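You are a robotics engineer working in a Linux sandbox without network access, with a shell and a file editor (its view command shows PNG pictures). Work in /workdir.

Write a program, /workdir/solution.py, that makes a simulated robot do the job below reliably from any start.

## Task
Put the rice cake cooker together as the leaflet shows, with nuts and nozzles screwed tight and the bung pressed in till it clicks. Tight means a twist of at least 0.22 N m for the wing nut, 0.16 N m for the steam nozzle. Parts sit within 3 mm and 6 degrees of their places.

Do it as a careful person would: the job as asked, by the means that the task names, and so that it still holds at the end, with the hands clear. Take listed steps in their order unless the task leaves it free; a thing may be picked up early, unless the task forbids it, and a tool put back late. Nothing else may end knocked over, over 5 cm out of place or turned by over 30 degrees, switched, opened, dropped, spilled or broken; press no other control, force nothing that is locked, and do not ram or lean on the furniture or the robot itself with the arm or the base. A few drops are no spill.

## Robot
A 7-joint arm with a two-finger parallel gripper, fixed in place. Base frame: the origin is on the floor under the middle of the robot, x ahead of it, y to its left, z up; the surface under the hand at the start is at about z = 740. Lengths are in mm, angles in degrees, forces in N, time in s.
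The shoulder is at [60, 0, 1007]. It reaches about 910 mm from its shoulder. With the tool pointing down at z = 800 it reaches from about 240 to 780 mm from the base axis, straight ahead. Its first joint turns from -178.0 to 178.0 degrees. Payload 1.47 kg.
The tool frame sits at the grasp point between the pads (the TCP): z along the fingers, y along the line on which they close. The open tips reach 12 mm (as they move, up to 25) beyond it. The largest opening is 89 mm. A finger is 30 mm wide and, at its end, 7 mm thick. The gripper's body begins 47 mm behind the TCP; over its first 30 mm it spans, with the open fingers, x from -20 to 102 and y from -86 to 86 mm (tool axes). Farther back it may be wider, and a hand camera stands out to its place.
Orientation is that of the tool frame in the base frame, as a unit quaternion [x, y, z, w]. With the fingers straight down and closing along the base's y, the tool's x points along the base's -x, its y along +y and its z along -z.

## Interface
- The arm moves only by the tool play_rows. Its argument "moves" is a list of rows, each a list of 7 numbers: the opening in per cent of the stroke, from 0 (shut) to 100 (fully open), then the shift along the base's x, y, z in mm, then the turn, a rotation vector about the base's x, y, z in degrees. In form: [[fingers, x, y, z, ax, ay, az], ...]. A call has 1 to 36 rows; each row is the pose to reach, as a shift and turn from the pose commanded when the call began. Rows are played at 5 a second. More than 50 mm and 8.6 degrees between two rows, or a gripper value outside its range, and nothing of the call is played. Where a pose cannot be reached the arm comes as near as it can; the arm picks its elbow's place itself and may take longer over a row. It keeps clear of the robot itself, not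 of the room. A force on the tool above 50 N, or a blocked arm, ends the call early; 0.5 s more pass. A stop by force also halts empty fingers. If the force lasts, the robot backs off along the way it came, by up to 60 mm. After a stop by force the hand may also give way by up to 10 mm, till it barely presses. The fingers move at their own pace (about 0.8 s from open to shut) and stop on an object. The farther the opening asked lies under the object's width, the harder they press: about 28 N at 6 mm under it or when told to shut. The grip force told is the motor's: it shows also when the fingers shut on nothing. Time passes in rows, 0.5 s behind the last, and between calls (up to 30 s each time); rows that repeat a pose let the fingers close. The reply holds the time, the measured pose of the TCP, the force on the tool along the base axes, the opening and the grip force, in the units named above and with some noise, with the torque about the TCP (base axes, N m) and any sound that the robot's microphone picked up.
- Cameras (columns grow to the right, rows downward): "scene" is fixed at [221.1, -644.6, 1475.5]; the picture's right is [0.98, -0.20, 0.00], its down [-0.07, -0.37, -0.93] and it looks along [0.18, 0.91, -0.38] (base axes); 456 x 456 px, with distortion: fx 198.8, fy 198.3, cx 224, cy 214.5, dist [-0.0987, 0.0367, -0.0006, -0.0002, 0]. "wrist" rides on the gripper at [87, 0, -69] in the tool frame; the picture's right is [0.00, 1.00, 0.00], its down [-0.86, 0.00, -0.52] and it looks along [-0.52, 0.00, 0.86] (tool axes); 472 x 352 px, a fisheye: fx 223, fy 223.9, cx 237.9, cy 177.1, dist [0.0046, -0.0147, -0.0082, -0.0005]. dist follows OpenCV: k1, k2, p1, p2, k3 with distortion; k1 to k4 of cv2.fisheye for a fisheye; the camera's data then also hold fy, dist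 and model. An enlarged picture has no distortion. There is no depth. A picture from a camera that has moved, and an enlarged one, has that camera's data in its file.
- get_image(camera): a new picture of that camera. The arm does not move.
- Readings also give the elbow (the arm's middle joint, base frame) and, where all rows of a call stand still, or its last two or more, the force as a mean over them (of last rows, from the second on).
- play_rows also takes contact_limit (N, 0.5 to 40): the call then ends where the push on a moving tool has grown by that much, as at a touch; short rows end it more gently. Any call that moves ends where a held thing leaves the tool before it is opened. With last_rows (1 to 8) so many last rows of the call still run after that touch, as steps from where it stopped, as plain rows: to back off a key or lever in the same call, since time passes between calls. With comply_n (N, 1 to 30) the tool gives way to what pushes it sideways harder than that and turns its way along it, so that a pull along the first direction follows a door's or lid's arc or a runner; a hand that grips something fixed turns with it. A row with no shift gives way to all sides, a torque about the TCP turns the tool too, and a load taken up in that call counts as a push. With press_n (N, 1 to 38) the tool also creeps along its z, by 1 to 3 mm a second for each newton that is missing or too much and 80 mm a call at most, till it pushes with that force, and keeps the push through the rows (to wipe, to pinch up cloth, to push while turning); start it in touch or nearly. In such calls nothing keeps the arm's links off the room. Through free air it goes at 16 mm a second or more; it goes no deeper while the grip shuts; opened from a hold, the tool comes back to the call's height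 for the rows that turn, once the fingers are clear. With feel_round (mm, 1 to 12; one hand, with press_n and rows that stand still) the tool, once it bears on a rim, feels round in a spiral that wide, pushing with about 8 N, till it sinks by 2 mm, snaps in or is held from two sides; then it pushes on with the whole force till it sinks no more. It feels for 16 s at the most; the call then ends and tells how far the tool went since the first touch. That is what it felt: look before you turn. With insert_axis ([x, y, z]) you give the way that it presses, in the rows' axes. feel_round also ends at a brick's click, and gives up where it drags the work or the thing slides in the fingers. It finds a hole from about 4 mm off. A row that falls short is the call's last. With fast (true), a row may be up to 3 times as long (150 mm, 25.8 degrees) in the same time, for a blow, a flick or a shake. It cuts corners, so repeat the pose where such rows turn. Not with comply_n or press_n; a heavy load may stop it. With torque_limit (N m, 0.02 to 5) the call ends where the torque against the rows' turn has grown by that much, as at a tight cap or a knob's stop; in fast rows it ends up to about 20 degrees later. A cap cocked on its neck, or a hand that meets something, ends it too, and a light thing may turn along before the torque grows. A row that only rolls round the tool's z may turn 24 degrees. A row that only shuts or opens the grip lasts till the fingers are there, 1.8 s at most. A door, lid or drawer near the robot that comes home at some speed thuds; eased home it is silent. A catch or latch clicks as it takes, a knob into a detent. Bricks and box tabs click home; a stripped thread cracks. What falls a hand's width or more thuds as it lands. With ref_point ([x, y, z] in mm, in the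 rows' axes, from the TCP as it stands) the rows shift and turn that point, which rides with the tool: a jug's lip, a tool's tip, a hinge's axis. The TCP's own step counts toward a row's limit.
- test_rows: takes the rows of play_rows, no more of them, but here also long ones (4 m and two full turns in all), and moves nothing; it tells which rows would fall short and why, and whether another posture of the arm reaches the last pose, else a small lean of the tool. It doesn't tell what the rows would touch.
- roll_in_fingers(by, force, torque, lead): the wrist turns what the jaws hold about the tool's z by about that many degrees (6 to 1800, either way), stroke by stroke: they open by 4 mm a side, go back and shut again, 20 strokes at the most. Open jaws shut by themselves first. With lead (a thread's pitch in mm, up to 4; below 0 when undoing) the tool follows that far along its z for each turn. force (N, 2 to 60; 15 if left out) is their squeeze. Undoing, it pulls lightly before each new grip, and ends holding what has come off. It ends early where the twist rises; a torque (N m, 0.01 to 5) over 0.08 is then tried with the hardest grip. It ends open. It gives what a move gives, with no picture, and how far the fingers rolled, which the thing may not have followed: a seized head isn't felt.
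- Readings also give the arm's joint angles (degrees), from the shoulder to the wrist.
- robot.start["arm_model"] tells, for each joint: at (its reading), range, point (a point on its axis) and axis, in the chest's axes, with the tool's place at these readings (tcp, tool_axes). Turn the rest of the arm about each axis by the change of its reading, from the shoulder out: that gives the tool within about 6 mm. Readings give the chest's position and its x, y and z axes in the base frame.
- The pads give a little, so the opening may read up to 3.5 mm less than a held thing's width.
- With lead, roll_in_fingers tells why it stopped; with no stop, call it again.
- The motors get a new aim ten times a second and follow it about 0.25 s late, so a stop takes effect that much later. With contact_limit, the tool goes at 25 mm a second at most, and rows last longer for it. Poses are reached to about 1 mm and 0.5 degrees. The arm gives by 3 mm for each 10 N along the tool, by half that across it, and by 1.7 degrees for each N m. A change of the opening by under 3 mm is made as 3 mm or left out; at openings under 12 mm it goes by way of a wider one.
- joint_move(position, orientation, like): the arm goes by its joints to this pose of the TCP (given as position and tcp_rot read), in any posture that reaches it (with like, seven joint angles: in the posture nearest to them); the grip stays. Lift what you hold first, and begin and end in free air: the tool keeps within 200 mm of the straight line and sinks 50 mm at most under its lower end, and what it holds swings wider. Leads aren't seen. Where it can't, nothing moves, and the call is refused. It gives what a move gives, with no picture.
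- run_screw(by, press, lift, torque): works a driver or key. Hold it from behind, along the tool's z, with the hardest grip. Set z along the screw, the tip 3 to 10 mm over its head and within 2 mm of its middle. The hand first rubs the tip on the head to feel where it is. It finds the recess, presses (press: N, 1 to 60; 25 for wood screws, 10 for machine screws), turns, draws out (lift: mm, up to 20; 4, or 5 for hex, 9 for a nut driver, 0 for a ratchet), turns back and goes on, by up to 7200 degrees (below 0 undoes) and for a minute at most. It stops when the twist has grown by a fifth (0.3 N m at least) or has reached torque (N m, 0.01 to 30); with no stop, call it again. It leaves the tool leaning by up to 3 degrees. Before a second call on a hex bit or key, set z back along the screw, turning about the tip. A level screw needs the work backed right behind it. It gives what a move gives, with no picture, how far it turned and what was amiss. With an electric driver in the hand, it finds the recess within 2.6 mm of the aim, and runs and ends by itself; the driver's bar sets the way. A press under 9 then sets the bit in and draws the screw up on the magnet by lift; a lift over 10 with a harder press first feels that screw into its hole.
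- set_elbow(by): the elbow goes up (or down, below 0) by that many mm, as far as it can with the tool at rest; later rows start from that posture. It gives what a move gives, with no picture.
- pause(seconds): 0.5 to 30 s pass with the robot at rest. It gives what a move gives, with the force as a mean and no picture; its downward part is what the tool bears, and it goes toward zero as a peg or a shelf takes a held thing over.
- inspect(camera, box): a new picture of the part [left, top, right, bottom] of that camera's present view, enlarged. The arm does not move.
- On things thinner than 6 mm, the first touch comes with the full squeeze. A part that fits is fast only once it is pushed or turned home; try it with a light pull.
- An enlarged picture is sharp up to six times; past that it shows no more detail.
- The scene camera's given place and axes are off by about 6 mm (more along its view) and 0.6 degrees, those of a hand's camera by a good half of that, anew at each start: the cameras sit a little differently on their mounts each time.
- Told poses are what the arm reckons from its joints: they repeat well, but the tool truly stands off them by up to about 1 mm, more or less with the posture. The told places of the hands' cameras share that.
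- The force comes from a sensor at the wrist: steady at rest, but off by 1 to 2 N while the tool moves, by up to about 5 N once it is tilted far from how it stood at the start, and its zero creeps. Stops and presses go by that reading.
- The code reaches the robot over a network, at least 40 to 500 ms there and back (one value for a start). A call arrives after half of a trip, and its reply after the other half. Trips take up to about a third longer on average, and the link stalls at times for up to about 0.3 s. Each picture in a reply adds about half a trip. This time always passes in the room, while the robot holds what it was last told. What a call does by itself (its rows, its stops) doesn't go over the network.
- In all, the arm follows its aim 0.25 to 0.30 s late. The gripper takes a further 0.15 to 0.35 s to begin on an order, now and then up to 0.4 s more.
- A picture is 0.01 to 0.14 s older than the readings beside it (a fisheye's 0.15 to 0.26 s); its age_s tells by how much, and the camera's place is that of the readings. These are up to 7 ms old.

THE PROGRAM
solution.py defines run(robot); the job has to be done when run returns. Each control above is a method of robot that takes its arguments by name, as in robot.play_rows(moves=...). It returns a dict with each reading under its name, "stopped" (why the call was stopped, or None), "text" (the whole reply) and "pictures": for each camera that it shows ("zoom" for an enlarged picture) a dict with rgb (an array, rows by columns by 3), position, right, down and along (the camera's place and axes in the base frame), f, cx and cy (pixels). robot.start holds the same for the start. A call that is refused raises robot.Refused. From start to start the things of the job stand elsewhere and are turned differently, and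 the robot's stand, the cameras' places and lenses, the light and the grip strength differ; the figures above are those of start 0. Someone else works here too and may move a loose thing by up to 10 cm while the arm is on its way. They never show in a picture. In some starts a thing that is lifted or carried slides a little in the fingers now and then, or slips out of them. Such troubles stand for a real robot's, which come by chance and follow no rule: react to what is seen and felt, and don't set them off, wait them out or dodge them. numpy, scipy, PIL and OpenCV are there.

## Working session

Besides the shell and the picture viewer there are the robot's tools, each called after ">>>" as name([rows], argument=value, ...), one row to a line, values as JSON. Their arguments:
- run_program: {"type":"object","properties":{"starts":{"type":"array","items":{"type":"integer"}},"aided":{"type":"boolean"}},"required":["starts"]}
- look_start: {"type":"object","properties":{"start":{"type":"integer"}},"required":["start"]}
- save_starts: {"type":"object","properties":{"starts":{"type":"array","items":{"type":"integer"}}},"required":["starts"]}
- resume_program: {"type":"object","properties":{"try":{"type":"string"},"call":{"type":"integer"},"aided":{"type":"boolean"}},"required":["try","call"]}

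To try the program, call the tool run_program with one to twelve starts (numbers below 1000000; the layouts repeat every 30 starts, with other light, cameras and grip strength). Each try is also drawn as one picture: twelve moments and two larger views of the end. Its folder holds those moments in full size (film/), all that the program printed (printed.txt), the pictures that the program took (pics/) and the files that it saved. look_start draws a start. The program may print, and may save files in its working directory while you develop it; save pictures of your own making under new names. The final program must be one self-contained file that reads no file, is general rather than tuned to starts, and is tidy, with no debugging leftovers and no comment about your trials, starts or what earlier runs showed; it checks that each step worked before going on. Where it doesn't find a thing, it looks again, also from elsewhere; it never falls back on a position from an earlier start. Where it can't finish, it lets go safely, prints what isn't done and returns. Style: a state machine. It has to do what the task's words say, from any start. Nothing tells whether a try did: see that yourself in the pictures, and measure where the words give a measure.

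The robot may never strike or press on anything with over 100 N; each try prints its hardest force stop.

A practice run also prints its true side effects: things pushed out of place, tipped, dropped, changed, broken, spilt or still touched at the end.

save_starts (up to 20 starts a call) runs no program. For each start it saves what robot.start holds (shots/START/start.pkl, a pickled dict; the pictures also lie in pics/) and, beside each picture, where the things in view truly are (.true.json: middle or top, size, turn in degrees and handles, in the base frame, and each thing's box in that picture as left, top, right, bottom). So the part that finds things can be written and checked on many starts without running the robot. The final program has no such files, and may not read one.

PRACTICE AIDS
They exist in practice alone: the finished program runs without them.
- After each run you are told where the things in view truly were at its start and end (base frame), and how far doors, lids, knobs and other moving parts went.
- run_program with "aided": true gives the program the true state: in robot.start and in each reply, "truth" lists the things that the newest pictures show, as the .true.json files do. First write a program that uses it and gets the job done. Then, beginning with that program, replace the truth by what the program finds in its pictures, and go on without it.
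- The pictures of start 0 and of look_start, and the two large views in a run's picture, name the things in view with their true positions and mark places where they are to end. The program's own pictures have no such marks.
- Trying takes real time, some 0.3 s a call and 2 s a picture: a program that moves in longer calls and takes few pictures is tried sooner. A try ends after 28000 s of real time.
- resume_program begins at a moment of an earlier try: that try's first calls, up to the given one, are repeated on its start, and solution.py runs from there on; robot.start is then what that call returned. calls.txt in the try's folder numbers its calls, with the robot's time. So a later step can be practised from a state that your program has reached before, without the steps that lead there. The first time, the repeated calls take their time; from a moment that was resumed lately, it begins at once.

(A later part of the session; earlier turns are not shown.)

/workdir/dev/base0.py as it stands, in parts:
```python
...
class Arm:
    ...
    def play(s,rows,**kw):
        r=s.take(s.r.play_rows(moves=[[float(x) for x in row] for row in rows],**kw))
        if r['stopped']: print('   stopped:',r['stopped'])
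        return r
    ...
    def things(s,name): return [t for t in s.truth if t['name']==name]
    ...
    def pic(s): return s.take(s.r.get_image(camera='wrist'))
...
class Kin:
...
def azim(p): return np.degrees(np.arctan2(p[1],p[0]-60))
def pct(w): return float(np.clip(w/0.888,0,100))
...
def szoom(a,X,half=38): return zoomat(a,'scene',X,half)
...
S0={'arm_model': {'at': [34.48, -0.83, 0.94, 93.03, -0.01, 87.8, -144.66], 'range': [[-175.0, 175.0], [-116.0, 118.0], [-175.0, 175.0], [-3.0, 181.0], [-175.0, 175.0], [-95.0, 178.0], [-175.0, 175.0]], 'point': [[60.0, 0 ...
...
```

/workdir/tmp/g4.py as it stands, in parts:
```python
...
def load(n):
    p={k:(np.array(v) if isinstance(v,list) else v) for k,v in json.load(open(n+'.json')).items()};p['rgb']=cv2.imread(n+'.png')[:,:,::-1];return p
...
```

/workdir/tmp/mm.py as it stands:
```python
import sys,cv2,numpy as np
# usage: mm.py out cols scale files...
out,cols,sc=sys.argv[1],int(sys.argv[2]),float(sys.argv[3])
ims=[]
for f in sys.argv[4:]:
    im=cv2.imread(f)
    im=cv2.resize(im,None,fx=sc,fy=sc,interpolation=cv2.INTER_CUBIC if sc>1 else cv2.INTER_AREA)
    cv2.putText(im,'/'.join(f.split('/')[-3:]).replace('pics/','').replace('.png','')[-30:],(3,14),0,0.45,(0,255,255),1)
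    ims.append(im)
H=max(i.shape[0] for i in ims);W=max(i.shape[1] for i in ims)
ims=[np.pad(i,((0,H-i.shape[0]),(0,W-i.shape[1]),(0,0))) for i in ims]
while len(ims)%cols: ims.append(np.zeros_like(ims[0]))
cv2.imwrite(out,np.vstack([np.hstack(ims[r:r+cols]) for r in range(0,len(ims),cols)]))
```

>>> resume_program(try="007_start0", call=83, aided=true)

```text
start 0: the program ran to its end; ended at 299 s after 86 calls; force stops 0; side effects: bumbong nut1 is still touched; picture: runs/025_start0/film.png
truly, at the start (base frame, mm): cooker drum middle [530.0, 440.0, 800.0], turned -41.0 degrees; splash plate middle [775.0, 261.0, 786.0], turned 54.0 degrees; sealing ring middle [655.0, 77.0, 744.0], turned 140.0 degrees; cooker lid middle [397.0, 722.0, 755.0], turned -58.0 degrees; bamboo tube middle [135.0, 515.0, 795.0], turned -98.0 degrees; bamboo tube middle [260.0, 526.0, 795.0], turned -170.0 degrees; bamboo tube middle [98.0, 600.0, 795.0], turned -29.0 degrees; wing nut middle [292.0, 427.0, 748.0], turned -16.0 degrees; wing nut middle [570.0, 175.0, 748.0], turned 125.0 degrees; steam nozzle middle [453.0, 283.0, 751.0], turned -125.0 degrees; steam nozzle middle [390.0, 335.0, 751.0], turned 158.0 degrees; steam nozzle middle [339.0, 382.0, 751.0], turned -58.0 degrees; filler bung middle [605.0, 265.0, 755.0], turned 169.0 degrees
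truly, at the end (base frame, mm): cooker drum middle [532.0, 440.0, 800.0], turned -42.0 degrees; sealing ring middle [534.0, 438.0, 844.0], turned -90.0 degrees; cooker lid middle [534.0, 438.0, 863.0], turned -42.0 degrees; bamboo tube middle [135.0, 515.0, 795.0], turned -98.0 degrees; bamboo tube middle [260.0, 526.0, 795.0], turned -170.0 degrees; bamboo tube middle [98.0, 600.0, 795.0], turned -29.0 degrees; wing nut middle [292.0, 427.0, 748.0], turned -16.0 degrees; wing nut middle [467.0, 363.0, 863.0], turned -140.0 degrees; steam nozzle middle [453.0, 283.0, 751.0], turned -125.0 degrees; steam nozzle middle [390.0, 335.0, 751.0], turned 158.0 degrees; steam nozzle middle [339.0, 382.0, 751.0], turned -58.0 degrees; filler bung middle [605.0, 265.0, 755.0], turned 169.0 degrees
9 [0.0, -0.2, 0.2] [0.01, 0.01, 0.03] -20.0 [([467.0, 363.0, 864.0], -20.0)] [([534.0, 438.0, 863.0], -42.0, 0)] None
slow 1960 282.0 [466.7, 364.0, 890.7] 3.9 [0.8, 0.6, 0.3] [0.03, 0.03, 0.03] -28.0 [([467.0, 363.0, 864.0], -28.0)] [([534.0, 438.0, 863.0], -42.0, 0)] None
slow 1968 283.1 [466.7, 364.0, 890.7] 3.9 [0.2, 0.1, 0.1] [0.02, -0.02, 0.02] -36.1 [([467.0, 363.0, 864.0], -36.0)] [([534.0, 438.0, 863.0], -42.0, 0)] None
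slow 1976 284.3 [466.7, 364.0, 890.7] 3.9 [0.2, -0.1, 0.1] [0.0, 0.0, 0.03] -44.2 [([467.0, 363.0, 864.0], -44.0)] [([534.0, 438.0, 863.0], -42.0, 0)] None
slow 1984 285.4 [466.8, 364.0, 890.6] 3.9 [0.1, -0.2, 0.1] [0.02, -0.02, 0.04] -52.1 [([467.0, 363.0, 864.0], -52.0)] [([534.0, 438.0, 863.0], -42.0, 0)] None
slow 1992 286.5 [466.8, 364.0, 890.6] 3.9 [0.1, -0.2, 0.0] [0.05, 0.01, 0.04] -60.1 [([467.0, 363.0, 864.0], -60.0)] [([534.0, 438.0, 863.0], -42.0, 0)] None
slow 2000 287.6 [466.8, 364.0, 890.6] 3.9 [0.0, -0.3, 0.3] [0.03, -0.01, 0.02] -68.2 [([467.0, 363.0, 864.0], -68.0)] [([534.0, 438.0, 863.0], -42.0, 0)] None
slow 2008 288.7 [466.8, 364.0, 890.6] 3.9 [0.0, 0.0, 0.2] [0.04, 0.03, 0.02] -76.1 [([467.0, 363.0, 864.0], -76.0)] [([534.0, 438.0, 863.0], -42.0, 0)] None
slow 2016 289.8 [466.8, 364.0, 890.5] 3.9 [0.2, -0.3, 0.2] [0.01, 0.0, 0.04] -84.4 [([467.0, 363.0, 864.0], -84.0)] [([534.0, 438.0, 863.0], -42.0, 0)] None
slow 2024 291.0 [466.8, 364.0, 890.5] 3.9 [0.1, 0.0, 0.1] [0.01, 0.04, 0.03] -92.3 [([467.0, 363.0, 864.0], -92.0)] [([534.0, 438.0, 863.0], -42.0, 0)] None
slow 2032 292.1 [466.8, 364.0, 890.5] 3.9 [0.0, -0.4, 0.3] [0.03, 0.0, 0.04] -100.1 [([467.0, 363.0, 864.0], -100.0)] [([534.0, 438.0, 863.0], -42.0, 0)] None
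slow 2040 293.2 [466.8, 364.0, 890.4] 3.9 [-0.2, -0.1, 0.0] [0.04, 0.0, 0.01] -108.3 [([467.0, 363.0, 864.0], -108.0)] [([534.0, 438.0, 863.0], -42.0, 0)] None
slow 2048 294.2 [466.8, 364.0, 890.4] 3.9 [0.2, -0.4, 0.2] [0.02, 0.03, 0.03] -116.4 [([467.0, 363.0, 864.0], -116.0)] [([534.0, 438.0, 863.0], -42.0, 0)] None
slow 2056 295.3 [466.8, 364.0, 890.4] 3.9 [-0.1, -0.3, 0.3] [0.03, -0.01, 0.04] -124.2 [([467.0, 363.0, 864.0], -124.0)] [([534.0, 438.0, 863.0], -42.0, 0)] None
slow 2064 296.4 [466.8, 364.0, 890.4] 3.9 [-0.1, -0.1, 0.1] [0.03, 0.02, 0.04] -132.2 [([467.0, 363.0, 864.0], -132.0)] [([534.0, 438.0, 863.0], -42.0, 0)] None
slow 2072 297.5 [466.8, 364.0, 890.3] 3.9 [-0.1, -0.3, 0.1] [0.03, -0.03, 0.02] -140.1 [([467.0, 363.0, 863.0], -140.0)] [([534.0, 438.0, 863.0], -42.0, 0)] None
```

```bash
cd /workdir && cat runs/025_start0/printed.txt | cut -c1-230 | grep -E '^(touch|turn|slow)'
```

```text
touch 175.7 [466.4, 363.5, 897.1] 3.9 [-0.3, 0.6, 0.4] [0.0, -0.04, 0.0] 131.8 [([465.0, 366.0, 871.0], 132.0)] [([533.0, 440.0, 863.0], -43.0, 0)] None
turn 178.8 [467.2, 365.7, 897.3] 3.9 [0.2, 2.5, 0.0] [0.15, -0.05, 0.0] -48.4 [([470.0, 363.0, 871.0], -49.0)] [([535.0, 440.0, 863.0], -41.0, 0)] None
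turn 187.2 [466.1, 362.1, 896.3] 3.9 [-1.8, -4.5, 1.9] [-0.11, 0.0, 0.04] -48.4 [([465.0, 363.0, 869.0], 132.0)] [([532.0, 437.0, 863.0], -43.0, 0)] None
turn 196.4 [465.5, 364.7, 894.9] 3.9 [-2.2, 1.2, 0.1] [0.05, 0.1, 0.01] -48.3 [([467.0, 363.0, 869.0], -48.0)] [([534.0, 438.0, 863.0], -42.0, 0)] None
turn 205.5 [466.4, 362.8, 894.9] 3.9 [-0.6, -2.8, 0.9] [-0.04, -0.03, 0.04] -48.4 [([466.0, 363.0, 868.0], 132.0)] [([533.0, 438.0, 863.0], -43.0, 0)] None
turn 213.1 [466.2, 363.7, 894.4] 3.9 [-1.2, 0.1, -0.1] [0.03, 0.02, 0.03] -48.3 [([467.0, 363.0, 868.0], -48.0)] [([534.0, 438.0, 863.0], -42.0, 0)] None
turn 221.0 [466.7, 363.2, 893.7] 3.9 [-1.0, -1.9, 0.7] [-0.04, 0.0, 0.03] -48.4 [([467.0, 363.0, 867.0], 132.0)] [([534.0, 438.0, 863.0], -42.0, 0)] None
turn 229.7 [466.8, 363.6, 892.7] 3.9 [-0.1, -0.1, 0.1] [-0.01, -0.01, 0.03] -48.2 [([467.0, 363.0, 866.0], -48.0)] [([534.0, 438.0, 863.0], -42.0, 0)] None
turn 237.9 [466.7, 363.4, 892.4] 3.9 [2.6, 0.0, 0.1] [-0.02, 0.0, 0.03] -48.3 [([467.0, 363.0, 866.0], 132.0)] [([534.0, 438.0, 863.0], -42.0, 0)] None
turn 246.5 [466.8, 363.7, 892.1] 3.9 [-0.1, -0.3, 0.1] [0.01, 0.02, 0.04] -48.4 [([467.0, 363.0, 865.0], -48.0)] [([534.0, 438.0, 863.0], -42.0, 0)] None
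turn 254.9 [466.7, 363.7, 891.4] 3.9 [-0.3, -0.2, 0.2] [0.04, -0.01, 0.02] -48.2 [([467.0, 363.0, 864.0], 132.0)] [([534.0, 438.0, 863.0], -42.0, 0)] None
slow 1808 260.9 [466.5, 363.8, 891.3] 3.9 [0.3, 0.1, 0.3] [-0.01, 0.03, 0.01] 124.1 [([467.0, 363.0, 864.0], 124.0)] [([534.0, 438.0, 863.0], -42.0, 0)] None
slow 1816 261.9 [466.5, 363.9, 891.3] 3.9 [0.1, 0.1, 0.3] [0.01, 0.01, 0.02] 116.0 [([467.0, 363.0, 864.0], 116.0)] [([534.0, 438.0, 863.0], -42.0, 0)] None
slow 1824 263.1 [466.5, 363.9, 891.3] 3.9 [0.0, 0.0, 0.4] [0.02, 0.01, 0.02] 108.0 [([467.0, 363.0, 864.0], 108.0)] [([534.0, 438.0, 863.0], -42.0, 0)] None
slow 1832 264.2 [466.5, 363.9, 891.3] 3.9 [0.4, 0.1, -0.1] [-0.03, 0.04, 0.02] 99.8 [([467.0, 363.0, 864.0], 100.0)] [([534.0, 438.0, 863.0], -42.0, 0)] None
slow 1840 265.2 [466.5, 363.9, 891.2] 3.9 [0.5, -0.1, 0.1] [0.02, 0.06, 0.01] 91.9 [([467.0, 363.0, 864.0], 92.0)] [([534.0, 438.0, 863.0], -42.0, 0)] None
slow 1848 266.4 [466.5, 363.9, 891.2] 3.9 [-0.1, 0.3, 0.2] [0.0, 0.02, 0.02] 83.8 [([467.0, 363.0, 864.0], 84.0)] [([534.0, 438.0, 863.0], -42.0, 0)] None
slow 1856 267.5 [466.5, 363.9, 891.2] 3.9 [0.3, -0.3, 0.1] [-0.01, 0.02, 0.0] 75.9 [([467.0, 363.0, 864.0], 76.0)] [([534.0, 438.0, 863.0], -42.0, 0)] None
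slow 1864 268.7 [466.6, 363.9, 891.2] 3.9 [-0.1, 0.2, 0.2] [0.0, 0.02, 0.03] 67.7 [([467.0, 363.0, 864.0], 68.0)] [([534.0, 438.0, 863.0], -42.0, 0)] None
slow 1872 269.8 [466.6, 363.9, 891.1] 3.9 [0.2, -0.2, 0.2] [-0.02, 0.0, 0.01] 60.0 [([467.0, 363.0, 864.0], 60.0)] [([534.0, 438.0, 863.0], -42.0, 0)] None
slow 1880 270.9 [466.6, 363.9, 891.1] 3.9 [-0.4, 0.0, 0.3] [0.04, 0.0, 0.04] 51.7 [([467.0, 363.0, 864.0], 52.0)] [([534.0, 438.0, 863.0], -42.0, 0)] None
slow 1888 272.0 [466.6, 363.9, 891.1] 3.9 [0.3, -0.3, 0.1] [0.0, 0.04, 0.01] 43.9 [([467.0, 363.0, 864.0], 44.0)] [([534.0, 438.0, 863.0], -42.0, 0)] None
slow 1896 273.2 [466.6, 363.9, 891.0] 3.9 [-0.3, -0.2, 0.3] [0.04, 0.0, 0.04] 35.7 [([467.0, 363.0, 864.0], 36.0)] [([534.0, 438.0, 863.0], -42.0, 0)] None
slow 1904 274.3 [466.6, 363.9, 891.0] 3.9 [0.2, -0.5, 0.2] [0.02, 0.02, 0.02] 27.9 [([467.0, 363.0, 864.0], 28.0)] [([534.0, 438.0, 863.0], -42.0, 0)] None
slow 1912 275.4 [466.6, 363.9, 891.0] 3.9 [-0.1, 0.1, 0.1] [-0.01, 0.02, 0.04] 19.8 [([467.0, 363.0, 864.0], 20.0)] [([534.0, 438.0, 863.0], -42.0, 0)] None
slow 1920 276.5 [466.6, 363.9, 891.0] 3.9 [0.1, -0.5, 0.3] [0.04, 0.02, 0.04] 11.8 [([467.0, 363.0, 864.0], 12.0)] [([534.0, 438.0, 863.0], -42.0, 0)] None
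slow 1928 277.6 [466.6, 363.9, 890.9] 3.9 [-0.2, -0.1, 0.1] [0.04, 0.01, 0.04] 3.7 [([467.0, 363.0, 864.0], 4.0)] [([534.0, 438.0, 863.0], -42.0, 0)] None
slow 1936 278.7 [466.6, 363.9, 890.9] 3.9 [0.1, -0.2, 0.2] [0.0, 0.01, 0.01] -4.2 [([467.0, 363.0, 864.0], -4.0)] [([534.0, 438.0, 863.0], -42.0, 0)] None
slow 1944 279.9 [466.6, 363.9, 890.9] 3.9 [0.0, -0.3, 0.3] [0.03, 0.02, 0.03] -12.2 [([467.0, 363.0, 864.0], -12.0)] [([534.0, 438.0, 863.0], -42.0, 0)] None
slow 1952 280.9 [466.7, 364.0, 890.7] 3.9 [0.0, -0.2, 0.2] [0.01, 0.01, 0.03] -20.0 [([467.0, 363.0, 864.0], -20.0)] [([534.0, 438.0, 863.0], -42.0, 0)] None
slow 1960 282.0 [466.7, 364.0, 890.7] 3.9 [0.8, 0.6, 0.3] [0.03, 0.03, 0.03] -28.0 [([467.0, 363.0, 864.0], -28.0)] [([534.0, 438.0, 863.0], -42.0, 0)] None
slow 1968 283.1 [466.7, 364.0, 890.7] 3.9 [0.2, 0.1, 0.1] [0.02, -0.02, 0.02] -36.1 [([467.0, 363.0, 864.0], -36.0)] [([534.0, 438.0, 863.0], -42.0, 0)] None
slow 1976 284.3 [466.7, 364.0, 890.7] 3.9 [0.2, -0.1, 0.1] [0.0, 0.0, 0.03] -44.2 [([467.0, 363.0, 864.0], -44.0)] [([534.0, 438.0, 863.0], -42.0, 0)] None
slow 1984 285.4 [466.8, 364.0, 890.6] 3.9 [0.1, -0.2, 0.1] [0.02, -0.02, 0.04] -52.1 [([467.0, 363.0, 864.0], -52.0)] [([534.0, 438.0, 863.0], -42.0, 0)] None
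slow 1992 286.5 [466.8, 364.0, 890.6] 3.9 [0.1, -0.2, 0.0] [0.05, 0.01, 0.04] -60.1 [([467.0, 363.0, 864.0], -60.0)] [([534.0, 438.0, 863.0], -42.0, 0)] None
slow 2000 287.6 [466.8, 364.0, 890.6] 3.9 [0.0, -0.3, 0.3] [0.03, -0.01, 0.02] -68.2 [([467.0, 363.0, 864.0], -68.0)] [([534.0, 438.0, 863.0], -42.0, 0)] None
slow 2008 288.7 [466.8, 364.0, 890.6] 3.9 [0.0, 0.0, 0.2] [0.04, 0.03, 0.02] -76.1 [([467.0, 363.0, 864.0], -76.0)] [([534.0, 438.0, 863.0], -42.0, 0)] None
slow 2016 289.8 [466.8, 364.0, 890.5] 3.9 [0.2, -0.3, 0.2] [0.01, 0.0, 0.04] -84.4 [([467.0, 363.0, 864.0], -84.0)] [([534.0, 438.0, 863.0], -42.0, 0)] None
slow 2024 291.0 [466.8, 364.0, 890.5] 3.9 [0.1, 0.0, 0.1] [0.01, 0.04, 0.03] -92.3 [([467.0, 363.0, 864.0], -92.0)] [([534.0, 438.0, 863.0], -42.0, 0)] None
slow 2032 292.1 [466.8, 364.0, 890.5] 3.9 [0.0, -0.4, 0.3] [0.03, 0.0, 0.04] -100.1 [([467.0, 363.0, 864.0], -100.0)] [([534.0, 438.0, 863.0], -42.0, 0)] None
slow 2040 293.2 [466.8, 364.0, 890.4] 3.9 [-0.2, -0.1, 0.0] [0.04, 0.0, 0.01] -108.3 [([467.0, 363.0, 864.0], -108.0)] [([534.0, 438.0, 863.0], -42.0, 0)] None
slow 2048 294.2 [466.8, 364.0, 890.4] 3.9 [0.2, -0.4, 0.2] [0.02, 0.03, 0.03] -116.4 [([467.0, 363.0, 864.0], -116.0)] [([534.0, 438.0, 863.0], -42.0, 0)] None
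slow 2056 295.3 [466.8, 364.0, 890.4] 3.9 [-0.1, -0.3, 0.3] [0.03, -0.01, 0.04] -124.2 [([467.0, 363.0, 864.0], -124.0)] [([534.0, 438.0, 863.0], -42.0, 0)] None
slow 2064 296.4 [466.8, 364.0, 890.4] 3.9 [-0.1, -0.1, 0.1] [0.03, 0.02, 0.04] -132.2 [([467.0, 363.0, 864.0], -132.0)] [([534.0, 438.0, 863.0], -42.0, 0)] None
slow 2072 297.5 [466.8, 364.0, 890.3] 3.9 [-0.1, -0.3, 0.1] [0.03, -0.03, 0.02] -140.1 [([467.0, 363.0, 863.0], -140.0)] [([534.0, 438.0, 863.0], -42.0, 0)] None
```

```bash
cd /workdir && cat > dev/e22.py <<'E'
import time
def run(robot):
    a=Arm(robot); a.kin=Kin(S0); a.g=0
    def sh(tag): r=a.last; print(tag,r['time'],r['position'],r['gripper_width'],r.get('mean force') or r['contact_force'],r['moment'],round(np.degrees(np.arctan2(a.R[1,0],a.R[0,0])),1),[(t['centre'],t['yaw']) for t in a.things('wing nut') if np.hypot(*(a.p[:2]-t['centre'][:2]))<30],[(x['centre'],x['yaw'],x['tilt']) for x in a.things('cooker lid')],r.get('heard'))
    o=pct(46)
    a.play([[o,0,0,0,0,0,0]]+[[o,0,0,0,0,0,22.5*(i+1)] for i in range(8)]+[[o,0,0,0,0,0,180]]+[[0,0,0,0,0,0,180]]); a.pic()
    for k in range(44):
        r=a.play([[0,0,0,-.015,0,0,-4]]); sh('slow %d'%(4+4*k))
        if abs(r['moment'][2])>.4: break
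    a.pic(); szoom(a,a.p-[0,0,30],22)
E
cat dev/base0.py dev/e22.py > solution.py; tail -1 runs/025_start0/calls.txt
```

```text
169 298.4 s inspect
```

>>> resume_program(try="025_start0", call=168, aided=true)

```text
start 0: the program ran to its end; ended at 353 s after 48 calls; force stops 0; side effects: bumbong nut1 is still touched; picture: runs/026_start0/film.png
truly, at the start (base frame, mm): cooker drum middle [530.0, 440.0, 800.0], turned -41.0 degrees; splash plate middle [775.0, 261.0, 786.0], turned 54.0 degrees; sealing ring middle [655.0, 77.0, 744.0], turned 140.0 degrees; cooker lid middle [397.0, 722.0, 755.0], turned -58.0 degrees; bamboo tube middle [135.0, 515.0, 795.0], turned -98.0 degrees; bamboo tube middle [260.0, 526.0, 795.0], turned -170.0 degrees; bamboo tube middle [98.0, 600.0, 795.0], turned -29.0 degrees; wing nut middle [292.0, 427.0, 748.0], turned -16.0 degrees; wing nut middle [570.0, 175.0, 748.0], turned 125.0 degrees; steam nozzle middle [453.0, 283.0, 751.0], turned -125.0 degrees; steam nozzle middle [390.0, 335.0, 751.0], turned 158.0 degrees; steam nozzle middle [339.0, 382.0, 751.0], turned -58.0 degrees; filler bung middle [605.0, 265.0, 755.0], turned 169.0 degrees
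truly, at the end (base frame, mm): cooker drum middle [532.0, 440.0, 800.0], turned -42.0 degrees; sealing ring middle [534.0, 438.0, 844.0], turned -90.0 degrees; cooker lid middle [533.0, 437.0, 869.0], turned -42.0 degrees; bamboo tube middle [135.0, 515.0, 795.0], turned -98.0 degrees; bamboo tube middle [260.0, 526.0, 795.0], turned -170.0 degrees; bamboo tube middle [98.0, 600.0, 795.0], turned -29.0 degrees; wing nut middle [292.0, 427.0, 748.0], turned -16.0 degrees; wing nut middle [467.0, 364.0, 863.0], turned 44.0 degrees; steam nozzle middle [453.0, 283.0, 751.0], turned -125.0 degrees; steam nozzle middle [390.0, 335.0, 751.0], turned 158.0 degrees; steam nozzle middle [339.0, 382.0, 751.0], turned -58.0 degrees; filler bung middle [605.0, 265.0, 755.0], turned 169.0 degrees
.5, 363.7, 890.6] 3.9 [0.5, -0.3, 0.2] [0.01, 0.03, 0.07] -76.0 [([467.0, 364.0, 863.0], 104.0)] [([534.0, 437.0, 867.0], -42.0, 3)] None
slow 120 336.4 [466.5, 363.7, 890.6] 3.9 [-0.1, -0.1, 0.4] [0.02, -0.02, 0.06] -80.2 [([467.0, 364.0, 863.0], 100.0)] [([534.0, 437.0, 867.0], -42.0, 3)] None
slow 124 337.5 [466.4, 363.6, 890.5] 3.9 [-0.4, 0.0, 0.4] [0.03, -0.02, 0.07] -84.2 [([467.0, 364.0, 863.0], 96.0)] [([534.0, 437.0, 867.0], -42.0, 3)] None
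slow 128 338.6 [466.4, 363.6, 890.5] 3.9 [0.1, -0.3, 0.2] [0.03, 0.0, 0.06] -88.1 [([467.0, 364.0, 863.0], 92.0)] [([534.0, 437.0, 867.0], -42.0, 3)] None
slow 132 339.7 [466.4, 363.6, 890.5] 3.9 [0.6, 0.1, 0.2] [0.05, -0.03, 0.06] -91.9 [([467.0, 364.0, 863.0], 88.0)] [([534.0, 437.0, 867.0], -42.0, 3)] None
slow 136 340.8 [466.4, 363.6, 890.5] 3.9 [-0.1, -0.1, 0.4] [0.07, -0.03, 0.07] -96.2 [([467.0, 364.0, 863.0], 84.0)] [([533.0, 437.0, 867.0], -42.0, 3)] None
slow 140 341.9 [466.3, 363.6, 890.5] 3.9 [-0.1, 0.1, 0.1] [0.05, -0.02, 0.07] -100.0 [([467.0, 364.0, 863.0], 80.0)] [([533.0, 437.0, 867.0], -42.0, 3)] None
slow 144 343.0 [466.3, 363.6, 890.5] 3.9 [0.5, -0.1, 0.1] [0.04, 0.03, 0.11] -104.2 [([467.0, 364.0, 863.0], 76.0)] [([533.0, 437.0, 868.0], -42.0, 3)] None
slow 148 344.1 [466.3, 363.6, 890.5] 3.9 [0.1, -0.2, 0.6] [0.02, 0.02, 0.07] -108.0 [([467.0, 364.0, 863.0], 72.0)] [([533.0, 437.0, 868.0], -42.0, 3)] None
slow 152 345.2 [466.2, 363.7, 890.5] 3.9 [-0.7, -0.3, 0.4] [0.24, -0.1, 0.07] -112.0 [([467.0, 364.0, 863.0], 68.0)] [([533.0, 437.0, 868.0], -42.0, 3)] None
slow 156 346.3 [466.2, 363.7, 890.5] 3.9 [-0.1, -0.2, 0.1] [0.03, -0.02, 0.07] -116.0 [([467.0, 364.0, 863.0], 64.0)] [([533.0, 437.0, 868.0], -42.0, 4)] None
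slow 160 347.4 [466.2, 363.7, 890.5] 3.9 [0.1, -0.4, 0.5] [0.04, -0.01, 0.07] -120.2 [([467.0, 364.0, 863.0], 60.0)] [([533.0, 437.0, 869.0], -42.0, 4)] None
slow 164 348.5 [466.3, 363.8, 890.5] 3.9 [0.2, -0.2, 0.3] [0.03, 0.02, 0.08] -124.1 [([467.0, 364.0, 863.0], 56.0)] [([533.0, 437.0, 869.0], -42.0, 4)] None
slow 168 349.6 [466.3, 363.8, 890.5] 3.9 [-0.1, -0.1, 0.3] [0.01, -0.01, 0.06] -127.9 [([467.0, 364.0, 863.0], 52.0)] [([533.0, 437.0, 869.0], -42.0, 4)] None
slow 172 350.7 [466.3, 363.9, 890.5] 3.9 [0.0, -0.2, 0.4] [0.03, -0.01, 0.08] -132.2 [([467.0, 364.0, 863.0], 48.0)] [([533.0, 437.0, 869.0], -42.0, 4)] None
slow 176 351.8 [466.3, 363.9, 890.5] 3.9 [-0.1, 0.0, 0.5] [0.02, 0.0, 0.07] -136.0 [([467.0, 364.0, 863.0], 44.0)] [([533.0, 437.0, 869.0], -42.0, 4)] None
```

```bash
cd /workdir && cat runs/026_start0/printed.txt | cut -c1-230 | grep -E '^(touch|turn|slow)'
```

```text
slow 4 304.4 [466.6, 364.1, 890.9] 3.9 [0.1, -0.7, -0.3] [0.02, 0.03, 0.04] 35.9 [([467.0, 363.0, 863.0], -144.0)] [([534.0, 438.0, 863.0], -42.0, 0)] None
slow 8 305.5 [466.6, 364.1, 890.9] 3.9 [-0.1, -0.4, 0.1] [0.04, 0.01, 0.05] 31.9 [([467.0, 363.0, 863.0], -148.0)] [([534.0, 438.0, 863.0], -42.0, 0)] None
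slow 12 306.6 [466.6, 364.1, 890.9] 3.9 [-0.3, -0.2, 0.3] [0.05, 0.0, 0.05] 27.8 [([467.0, 363.0, 863.0], -152.0)] [([534.0, 438.0, 863.0], -42.0, 0)] None
slow 16 307.7 [466.6, 364.1, 890.9] 3.9 [0.0, -0.7, -0.1] [0.08, -0.01, 0.05] 23.9 [([467.0, 363.0, 863.0], -156.0)] [([534.0, 438.0, 863.0], -42.0, 0)] None
slow 20 308.8 [466.6, 364.1, 890.9] 3.9 [0.4, -0.6, 0.1] [0.03, 0.02, 0.06] 19.8 [([467.0, 363.0, 863.0], -160.0)] [([534.0, 438.0, 863.0], -42.0, 0)] None
slow 24 309.9 [466.6, 364.0, 890.9] 3.9 [-0.4, -0.3, 0.3] [0.01, -0.06, 0.07] 15.9 [([467.0, 363.0, 863.0], -164.0)] [([534.0, 438.0, 863.0], -42.0, 0)] None
slow 28 311.1 [466.6, 364.0, 890.9] 3.9 [-0.2, -0.3, 0.2] [0.05, 0.02, 0.06] 11.9 [([467.0, 363.0, 863.0], -168.0)] [([534.0, 438.0, 863.0], -42.0, 0)] None
slow 32 312.1 [466.7, 364.0, 890.8] 3.9 [-0.2, -0.2, 0.3] [0.03, -0.01, 0.07] 8.0 [([467.0, 364.0, 863.0], -172.0)] [([534.0, 438.0, 864.0], -42.0, 0)] None
slow 36 313.2 [466.7, 364.0, 890.8] 3.9 [0.3, -0.5, 0.3] [0.03, 0.01, 0.07] 3.8 [([467.0, 364.0, 863.0], -176.0)] [([534.0, 438.0, 864.0], -42.0, 0)] None
slow 40 314.3 [466.7, 364.0, 890.8] 3.9 [0.0, -0.4, 0.4] [0.03, 0.01, 0.07] -0.2 [([467.0, 364.0, 863.0], 180.0)] [([534.0, 438.0, 864.0], -42.0, 0)] None
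slow 44 315.4 [466.7, 364.0, 890.8] 3.9 [0.1, -0.2, 0.1] [0.04, 0.04, 0.05] -4.1 [([467.0, 364.0, 863.0], 176.0)] [([534.0, 438.0, 864.0], -42.0, 1)] None
slow 48 316.5 [466.7, 363.9, 890.8] 3.9 [-0.1, -0.4, 0.2] [0.06, -0.01, 0.08] -8.3 [([467.0, 364.0, 863.0], 172.0)] [([534.0, 438.0, 864.0], -42.0, 1)] None
slow 52 317.6 [466.7, 363.9, 890.8] 3.9 [0.2, -0.5, 0.2] [0.03, -0.01, 0.08] -12.0 [([467.0, 364.0, 863.0], 168.0)] [([534.0, 438.0, 864.0], -42.0, 1)] None
slow 56 318.7 [466.7, 363.9, 890.8] 3.9 [0.2, -0.2, 0.3] [0.03, 0.04, 0.08] -16.1 [([467.0, 364.0, 863.0], 164.0)] [([534.0, 438.0, 864.0], -42.0, 1)] None
slow 60 319.8 [466.7, 363.9, 890.8] 3.9 [0.1, -0.3, 0.0] [0.04, 0.01, 0.1] -19.9 [([467.0, 364.0, 863.0], 160.0)] [([534.0, 438.0, 865.0], -42.0, 1)] None
slow 64 320.9 [466.7, 363.8, 890.7] 3.9 [0.0, -0.7, 0.3] [0.06, -0.01, 0.1] -24.1 [([467.0, 364.0, 863.0], 156.0)] [([534.0, 438.0, 865.0], -42.0, 1)] None
slow 68 321.9 [466.7, 363.8, 890.7] 3.9 [0.1, -0.4, 0.4] [0.02, -0.02, 0.06] -28.1 [([467.0, 364.0, 863.0], 152.0)] [([534.0, 438.0, 865.0], -42.0, 1)] None
slow 72 323.1 [466.7, 363.8, 890.7] 3.9 [-0.2, -0.3, 0.4] [0.04, -0.02, 0.06] -32.0 [([467.0, 364.0, 863.0], 148.0)] [([534.0, 438.0, 865.0], -42.0, 1)] None
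slow 76 324.1 [466.7, 363.8, 890.7] 3.9 [-0.3, 0.2, 0.2] [0.01, -0.01, 0.08] -35.9 [([467.0, 364.0, 863.0], 144.0)] [([534.0, 438.0, 865.0], -42.0, 1)] None
slow 80 325.3 [466.6, 363.8, 890.7] 3.9 [-0.3, -0.3, 0.3] [0.02, -0.05, 0.12] -40.0 [([467.0, 364.0, 863.0], 140.0)] [([534.0, 438.0, 865.0], -42.0, 2)] None
slow 84 326.4 [466.6, 363.8, 890.7] 3.9 [0.2, -0.7, 0.4] [0.08, 0.0, 0.07] -44.0 [([467.0, 364.0, 863.0], 136.0)] [([534.0, 438.0, 866.0], -42.0, 2)] None
slow 88 327.5 [466.6, 363.7, 890.7] 3.9 [0.2, -0.1, 0.3] [0.02, 0.04, 0.06] -48.0 [([467.0, 364.0, 863.0], 132.0)] [([534.0, 438.0, 866.0], -42.0, 2)] None
slow 92 328.6 [466.6, 363.7, 890.6] 3.9 [-0.3, -0.2, 0.4] [0.06, -0.01, 0.07] -52.1 [([467.0, 364.0, 863.0], 128.0)] [([534.0, 438.0, 866.0], -42.0, 2)] None
slow 96 329.7 [466.6, 363.7, 890.6] 3.9 [0.0, -0.2, 0.0] [0.01, -0.01, 0.07] -55.9 [([467.0, 364.0, 863.0], 124.0)] [([534.0, 438.0, 866.0], -42.0, 2)] None
slow 100 330.8 [466.6, 363.7, 890.6] 3.9 [0.2, -0.4, 0.5] [0.02, 0.0, 0.06] -59.9 [([467.0, 364.0, 863.0], 120.0)] [([534.0, 438.0, 866.0], -42.0, 2)] None
slow 104 331.9 [466.5, 363.7, 890.6] 3.9 [0.0, -0.1, 0.3] [0.01, 0.01, 0.06] -64.1 [([467.0, 364.0, 863.0], 116.0)] [([534.0, 438.0, 866.0], -42.0, 2)] None
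slow 108 333.0 [466.5, 363.7, 890.6] 3.9 [-0.5, -0.1, 0.1] [0.05, -0.02, 0.07] -68.2 [([467.0, 364.0, 863.0], 112.0)] [([534.0, 438.0, 866.0], -42.0, 2)] None
slow 112 334.2 [466.5, 363.7, 890.6] 3.9 [0.6, 0.2, 0.3] [0.02, 0.03, 0.12] -72.0 [([467.0, 364.0, 863.0], 108.0)] [([534.0, 437.0, 867.0], -42.0, 2)] None
slow 116 335.3 [466.5, 363.7, 890.6] 3.9 [0.5, -0.3, 0.2] [0.01, 0.03, 0.07] -76.0 [([467.0, 364.0, 863.0], 104.0)] [([534.0, 437.0, 867.0], -42.0, 3)] None
slow 120 336.4 [466.5, 363.7, 890.6] 3.9 [-0.1, -0.1, 0.4] [0.02, -0.02, 0.06] -80.2 [([467.0, 364.0, 863.0], 100.0)] [([534.0, 437.0, 867.0], -42.0, 3)] None
slow 124 337.5 [466.4, 363.6, 890.5] 3.9 [-0.4, 0.0, 0.4] [0.03, -0.02, 0.07] -84.2 [([467.0, 364.0, 863.0], 96.0)] [([534.0, 437.0, 867.0], -42.0, 3)] None
slow 128 338.6 [466.4, 363.6, 890.5] 3.9 [0.1, -0.3, 0.2] [0.03, 0.0, 0.06] -88.1 [([467.0, 364.0, 863.0], 92.0)] [([534.0, 437.0, 867.0], -42.0, 3)] None
slow 132 339.7 [466.4, 363.6, 890.5] 3.9 [0.6, 0.1, 0.2] [0.05, -0.03, 0.06] -91.9 [([467.0, 364.0, 863.0], 88.0)] [([534.0, 437.0, 867.0], -42.0, 3)] None
slow 136 340.8 [466.4, 363.6, 890.5] 3.9 [-0.1, -0.1, 0.4] [0.07, -0.03, 0.07] -96.2 [([467.0, 364.0, 863.0], 84.0)] [([533.0, 437.0, 867.0], -42.0, 3)] None
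slow 140 341.9 [466.3, 363.6, 890.5] 3.9 [-0.1, 0.1, 0.1] [0.05, -0.02, 0.07] -100.0 [([467.0, 364.0, 863.0], 80.0)] [([533.0, 437.0, 867.0], -42.0, 3)] None
slow 144 343.0 [466.3, 363.6, 890.5] 3.9 [0.5, -0.1, 0.1] [0.04, 0.03, 0.11] -104.2 [([467.0, 364.0, 863.0], 76.0)] [([533.0, 437.0, 868.0], -42.0, 3)] None
slow 148 344.1 [466.3, 363.6, 890.5] 3.9 [0.1, -0.2, 0.6] [0.02, 0.02, 0.07] -108.0 [([467.0, 364.0, 863.0], 72.0)] [([533.0, 437.0, 868.0], -42.0, 3)] None
slow 152 345.2 [466.2, 363.7, 890.5] 3.9 [-0.7, -0.3, 0.4] [0.24, -0.1, 0.07] -112.0 [([467.0, 364.0, 863.0], 68.0)] [([533.0, 437.0, 868.0], -42.0, 3)] None
slow 156 346.3 [466.2, 363.7, 890.5] 3.9 [-0.1, -0.2, 0.1] [0.03, -0.02, 0.07] -116.0 [([467.0, 364.0, 863.0], 64.0)] [([533.0, 437.0, 868.0], -42.0, 4)] None
slow 160 347.4 [466.2, 363.7, 890.5] 3.9 [0.1, -0.4, 0.5] [0.04, -0.01, 0.07] -120.2 [([467.0, 364.0, 863.0], 60.0)] [([533.0, 437.0, 869.0], -42.0, 4)] None
slow 164 348.5 [466.3, 363.8, 890.5] 3.9 [0.2, -0.2, 0.3] [0.03, 0.02, 0.08] -124.1 [([467.0, 364.0, 863.0], 56.0)] [([533.0, 437.0, 869.0], -42.0, 4)] None
slow 168 349.6 [466.3, 363.8, 890.5] 3.9 [-0.1, -0.1, 0.3] [0.01, -0.01, 0.06] -127.9 [([467.0, 364.0, 863.0], 52.0)] [([533.0, 437.0, 869.0], -42.0, 4)] None
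slow 172 350.7 [466.3, 363.9, 890.5] 3.9 [0.0, -0.2, 0.4] [0.03, -0.01, 0.08] -132.2 [([467.0, 364.0, 863.0], 48.0)] [([533.0, 437.0, 869.0], -42.0, 4)] None
slow 176 351.8 [466.3, 363.9, 890.5] 3.9 [-0.1, 0.0, 0.5] [0.02, 0.0, 0.07] -136.0 [([467.0, 364.0, 863.0], 44.0)] [([533.0, 437.0, 869.0], -42.0, 4)] None
```

```bash
cd /workdir && sed -i 's/range(44)/range(30)/; s/-.015,0,0,-4/-.01,0,0,-3/; s/(4+4\*k)/(3+3*k)/' dev/e22.py; cat dev/base0.py dev/e22.py > solution.py; tail -1 runs/026_start0/calls.txt
```

```text
216 352.6 s inspect
```

>>> resume_program(try="026_start0", call=215, aided=true)

```text
start 0: the program ran to its end; ended at 369 s after 13 calls; force stops 0; side effects: bumbong nut1 is still touched; picture: runs/027_start0/film.png
truly, at the start (base frame, mm): cooker drum middle [530.0, 440.0, 800.0], turned -41.0 degrees; splash plate middle [775.0, 261.0, 786.0], turned 54.0 degrees; sealing ring middle [655.0, 77.0, 744.0], turned 140.0 degrees; cooker lid middle [397.0, 722.0, 755.0], turned -58.0 degrees; bamboo tube middle [135.0, 515.0, 795.0], turned -98.0 degrees; bamboo tube middle [260.0, 526.0, 795.0], turned -170.0 degrees; bamboo tube middle [98.0, 600.0, 795.0], turned -29.0 degrees; wing nut middle [292.0, 427.0, 748.0], turned -16.0 degrees; wing nut middle [570.0, 175.0, 748.0], turned 125.0 degrees; steam nozzle middle [453.0, 283.0, 751.0], turned -125.0 degrees; steam nozzle middle [390.0, 335.0, 751.0], turned 158.0 degrees; steam nozzle middle [339.0, 382.0, 751.0], turned -58.0 degrees; filler bung middle [605.0, 265.0, 755.0], turned 169.0 degrees
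truly, at the end (base frame, mm): cooker drum middle [546.0, 425.0, 800.0], turned -55.0 degrees; sealing ring middle [548.0, 423.0, 844.0], turned -103.0 degrees; cooker lid middle [547.0, 422.0, 869.0], turned -55.0 degrees; bamboo tube middle [135.0, 515.0, 795.0], turned -98.0 degrees; bamboo tube middle [260.0, 526.0, 795.0], turned -170.0 degrees; bamboo tube middle [98.0, 600.0, 795.0], turned -29.0 degrees; wing nut middle [292.0, 427.0, 748.0], turned -16.0 degrees; wing nut middle [466.0, 365.0, 863.0], turned 18.0 degrees; steam nozzle middle [451.0, 285.0, 751.0], turned -176.0 degrees; steam nozzle middle [390.0, 335.0, 751.0], turned 158.0 degrees; steam nozzle middle [339.0, 382.0, 751.0], turned -58.0 degrees; filler bung middle [605.0, 265.0, 755.0], turned 169.0 degrees
slow 3 358.6 [466.8, 364.1, 890.9] 3.9 [-0.3, 0.1, 0.7] [0.01, 0.0, 0.07] 41.0 [([467.0, 363.0, 863.0], 41.0)] [([533.0, 437.0, 869.0], -42.0, 4)] None
slow 6 359.7 [466.8, 364.1, 890.9] 3.9 [0.0, -0.1, 0.4] [0.0, -0.01, 0.07] 38.1 [([467.0, 363.0, 863.0], 38.0)] [([533.0, 437.0, 869.0], -42.0, 4)] None
slow 9 360.8 [466.9, 364.1, 890.9] 3.9 [0.2, -0.5, 0.4] [0.01, 0.0, 0.06] 34.8 [([467.0, 363.0, 863.0], 35.0)] [([533.0, 437.0, 869.0], -42.0, 4)] None
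slow 12 361.9 [466.9, 364.1, 890.9] 3.9 [0.1, -0.4, 0.5] [0.02, 0.01, 0.07] 31.9 [([467.0, 363.0, 863.0], 32.0)] [([533.0, 437.0, 869.0], -42.0, 4)] None
slow 15 363.0 [465.9, 365.3, 891.2] 4.5 [-1.3, 1.4, 0.4] [0.06, 0.04, 0.4] 29.5 [([466.0, 364.0, 863.0], 30.0)] [([533.0, 437.0, 869.0], -43.0, 4)] None
slow 18 364.1 [466.0, 364.9, 891.2] 4.5 [-1.8, 1.8, 0.5] [0.07, 0.04, 0.3] 26.6 [([466.0, 364.0, 863.0], 27.0)] [([537.0, 433.0, 869.0], -46.0, 4)] None
slow 21 365.2 [466.5, 364.3, 891.2] 4.5 [-1.0, 1.9, 0.7] [0.04, -0.01, 0.25] 23.4 [([467.0, 364.0, 863.0], 24.0)] [([542.0, 428.0, 869.0], -50.0, 4)] None
slow 24 366.3 [465.6, 365.4, 891.1] 4.5 [-1.2, 2.6, 0.8] [0.01, 0.01, 0.29] 20.2 [([466.0, 365.0, 863.0], 21.0)] [([544.0, 425.0, 869.0], -53.0, 4)] None
slow 27 367.4 [465.4, 365.8, 891.1] 4.5 [0.7, 4.1, 0.4] [0.07, 0.07, 0.42] 17.7 [([466.0, 365.0, 863.0], 18.0)] [([547.0, 422.0, 869.0], -55.0, 4)] None
```

```bash
cd /workdir && cat runs/027_start0/printed.txt | cut -c1-230 | grep -E '^(touch|turn|slow)'; python3 tmp/mm.py tmp/a.png 3 1 runs/027_start0/pics/*.png runs/024_start0/pics/*zoom.png
```

```text
slow 3 358.6 [466.8, 364.1, 890.9] 3.9 [-0.3, 0.1, 0.7] [0.01, 0.0, 0.07] 41.0 [([467.0, 363.0, 863.0], 41.0)] [([533.0, 437.0, 869.0], -42.0, 4)] None
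slow 6 359.7 [466.8, 364.1, 890.9] 3.9 [0.0, -0.1, 0.4] [0.0, -0.01, 0.07] 38.1 [([467.0, 363.0, 863.0], 38.0)] [([533.0, 437.0, 869.0], -42.0, 4)] None
slow 9 360.8 [466.9, 364.1, 890.9] 3.9 [0.2, -0.5, 0.4] [0.01, 0.0, 0.06] 34.8 [([467.0, 363.0, 863.0], 35.0)] [([533.0, 437.0, 869.0], -42.0, 4)] None
slow 12 361.9 [466.9, 364.1, 890.9] 3.9 [0.1, -0.4, 0.5] [0.02, 0.01, 0.07] 31.9 [([467.0, 363.0, 863.0], 32.0)] [([533.0, 437.0, 869.0], -42.0, 4)] None
slow 15 363.0 [465.9, 365.3, 891.2] 4.5 [-1.3, 1.4, 0.4] [0.06, 0.04, 0.4] 29.5 [([466.0, 364.0, 863.0], 30.0)] [([533.0, 437.0, 869.0], -43.0, 4)] None
slow 18 364.1 [466.0, 364.9, 891.2] 4.5 [-1.8, 1.8, 0.5] [0.07, 0.04, 0.3] 26.6 [([466.0, 364.0, 863.0], 27.0)] [([537.0, 433.0, 869.0], -46.0, 4)] None
slow 21 365.2 [466.5, 364.3, 891.2] 4.5 [-1.0, 1.9, 0.7] [0.04, -0.01, 0.25] 23.4 [([467.0, 364.0, 863.0], 24.0)] [([542.0, 428.0, 869.0], -50.0, 4)] None
slow 24 366.3 [465.6, 365.4, 891.1] 4.5 [-1.2, 2.6, 0.8] [0.01, 0.01, 0.29] 20.2 [([466.0, 365.0, 863.0], 21.0)] [([544.0, 425.0, 869.0], -53.0, 4)] None
slow 27 367.4 [465.4, 365.8, 891.1] 4.5 [0.7, 4.1, 0.4] [0.07, 0.07, 0.42] 17.7 [([466.0, 365.0, 863.0], 18.0)] [([547.0, 422.0, 869.0], -55.0, 4)] None
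```

```bash
cd /workdir
cat > tmp/stats.py <<'E'
exec(open('/workdir/dev/base0.py').read())
import json,glob
allT={}
for s in range(20):
    st=pickle.load(open(f'shots/{s}/start.pkl','rb'))
    T={}
    for c in('scene','wrist'):
        for t in json.load(open(f'shots/{s}/pics/000_{c}.true.json'))['things']: T[(t['name'],tuple(t['centre']))]=t
    print(s,st['position'],np.round(st['joint angles']),len(T))
    for t in T.values(): allT.setdefault(t['name'],[]).append((np.hypot(t['centre'][0]-60,t['centre'][1]),azim(t['centre']),azim(t['centre'])-azim(st['position'])))
for k,v in allT.items():
    v=np.array(v); print(k,len(v),'r',np.round(np.percentile(v[:,0],[0,10,50,90,100])),'az',np.round(np.percentile(v[:,1],[0,10,50,90,100])),'rel',np.round(np.percentile(v[:,2],[0,100])))
print({k:v for k,v in st.items() if k not in('pictures',)})
E
python3 tmp/stats.py
```

```text
0 [442.9, 272.0, 1118.3] [  34.   -1.    1.   93.    0.   88. -145.] 13
1 [396.9, -237.2, 1055.6] [-40. -13.   5. 116.   1.  77. 144.] 13
2 [2.8, 426.6, 1081.0] [ 97.  -9.   1. 108.   0.  81. -82.] 13
3 [455.6, 77.6, 1061.1] [  88.  -36.  -58.  115.  -30.   87. -142.] 13
4 [381.4, 88.9, 1129.3] [  81.  -41.  -40.  114.  -26.   99. -136.] 13
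5 [407.6, 219.7, 1056.2] [  54.  -14.  -20.  116.   -5.   77. -143.] 13
6 [-49.5, 460.1, 1128.7] [102.   0.   1.  90.  -0.  90. -76.] 13
7 [416.4, -200.7, 1074.2] [-44. -14.  13. 113.   3.  80. 148.] 13
8 [149.3, 454.2, 1075.6] [  78.   -3.    1.  103.    0.   80. -101.] 13
9 [386.2, 344.4, 1066.6] [  44.   -1.    3.  102.    0.   79. -133.] 13
10 [238.0, 454.8, 1127.8] [  68.    4.    0.   86.   -0.   90. -111.] 13
11 [372.2, 18.6, 1106.3] [  76.  -52.  -41.  120.  -32.  102. -139.] 13
12 [382.4, 17.2, 1069.6] [  77.  -54.  -45.  125.  -35.   98. -138.] 13
13 [451.4, 224.5, 1091.8] [  30.   -5.   -0.  102.    0.   83. -150.] 13
14 [375.5, 109.5, 1123.0] [  68.  -34.  -33.  116.  -18.   94. -141.] 13
15 [294.0, 443.4, 1030.4] [  61.    4.    1.  101.   -0.   74. -118.] 13
16 [41.9, 520.8, 1024.2] [ 92.   8.   1.  97.  -0.  74. -88.] 13
17 [390.8, 23.4, 1044.7] [  72.  -50.  -46.  129.  -33.   90. -142.] 13
18 [282.2, 389.1, 1042.2] [  60.   -6.    0.  111.    0.   75. -120.] 13
19 [384.9, 97.1, 1111.2] [  86.  -44.  -43.  116.  -29.   98. -132.] 13
cooker drum 20 r [380. 441. 514. 596. 644.] az [-51.   4.  44.  57.  62.] rel [-51.  41.]
splash plate 20 r [496. 566. 645. 723. 761.] az [-73. -24.  25.  35.  38.] rel [-83.  19.]
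sealing ring 20 r [354. 379. 461. 552. 609.] az [-89. -38.   9.  25.  35.] rel [-96.   5.]
cooker lid 20 r [492. 634. 707. 799. 841.] az [-25.  33.  70.  77.  82.] rel [-24.  70.]
bamboo tube 60 r [349. 437. 534. 665. 720.] az [-18.  42.  77.  91. 101.] rel [-26.  94.]
wing nut 40 r [210. 292. 429. 585. 679.] az [-38.  -2.  37.  86.  95.] rel [-89.  74.]
steam nozzle 60 r [261. 313. 421. 556. 685.] az [-51.  -3.  52.  81.  91.] rel [-103.   70.]
filler bung 20 r [497. 579. 659. 750. 790.] az [-78. -33.  12.  23.  26.] rel [-93.   7.]
{'stopped': None, 'text': 'time: 0.0\nposition: [384.9, 97.1, 1111.2]\ntcp_rot: [-0.001, 1.0, 0.001, 0.001]\ncontact_force: [0.0, 0.0, 0.0]\nmoment: [0.0, 0.0, 0.0]\ngripper_width: 88.8\ngrip_force: 0.1\njoint angles: [86.3, -44.2, -43.3, 116.3, -28.9, 97.8, -132.3]\nelbow: [84.0, -179.1, 1244.0]\nchest position: [-0.1, -0.1, 1007.0]\nchest axes: [[1.0, -0.0002, 0.0], [0.0002, 1.0, 0.0], [0.0, 0.0, 1.0]]', 'time': 0.0, 'position': [384.9, 97.1, 1111.2], 'tcp_rot': [-0.001, 1.0, 0.001, 0.001], 'contact_force': [0.0, 0.0, 0.0], 'moment': [0.0, 0.0, 0.0], 'gripper_width': 88.8, 'grip_force': 0.1, 'joint angles': [86.3, -44.2, -43.3, 116.3, -28.9, 97.8, -132.3], 'elbow': [84.0, -179.1, 1244.0], 'chest position': [-0.1, -0.1, 1007.0], 'chest axes': [[1.0, -0.0002, 0.0], [0.0002, 1.0, 0.0], [0.0, 0.0, 1.0]], 'arm_model': {'at': [86.26, -44.2, -43.33, 116.26, -28.87, 97.8, -132.31], 'range': [[-175.0, 175.0], [-116.0, 118.0], [-175.0, 175.0], [-3.0, 181.0], [-175.0, 175.0], [-95.0, 178.0], [-175.0, 175.0]], 'point': [[60.0, 0.0, 0.0], [60.0, 0.0, 0.0], [46.7, -203.8, 210.1], [84.4, -178.9, 236.7], [333.6, 40.6, 351.0], [333.6, 40.6, 351.0], [384.7, 97.1, 254.1]], 'axis': [[0.0, 0.0, 1.0], [-0.9979, 0.0652, 0.0], [-0.0455, -0.6956, 0.7169], [-0.6937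, 0.5384, 0.4784], [0.6648, 0.7343, 0.1375], [-0.7414, 0.6711, 0.0002], [0.0011, 0.0015, -1.0]], 'slides': [False, False, False, False, False, False, False], 'tcp': [384.8, 97.3, 104.3], 'tool_axes': [[-1.0, -0.0028, -0.0011], [-0.0028, 1.0, 0.0015], [0.0011, 0.0015, -1.0]]}}
```

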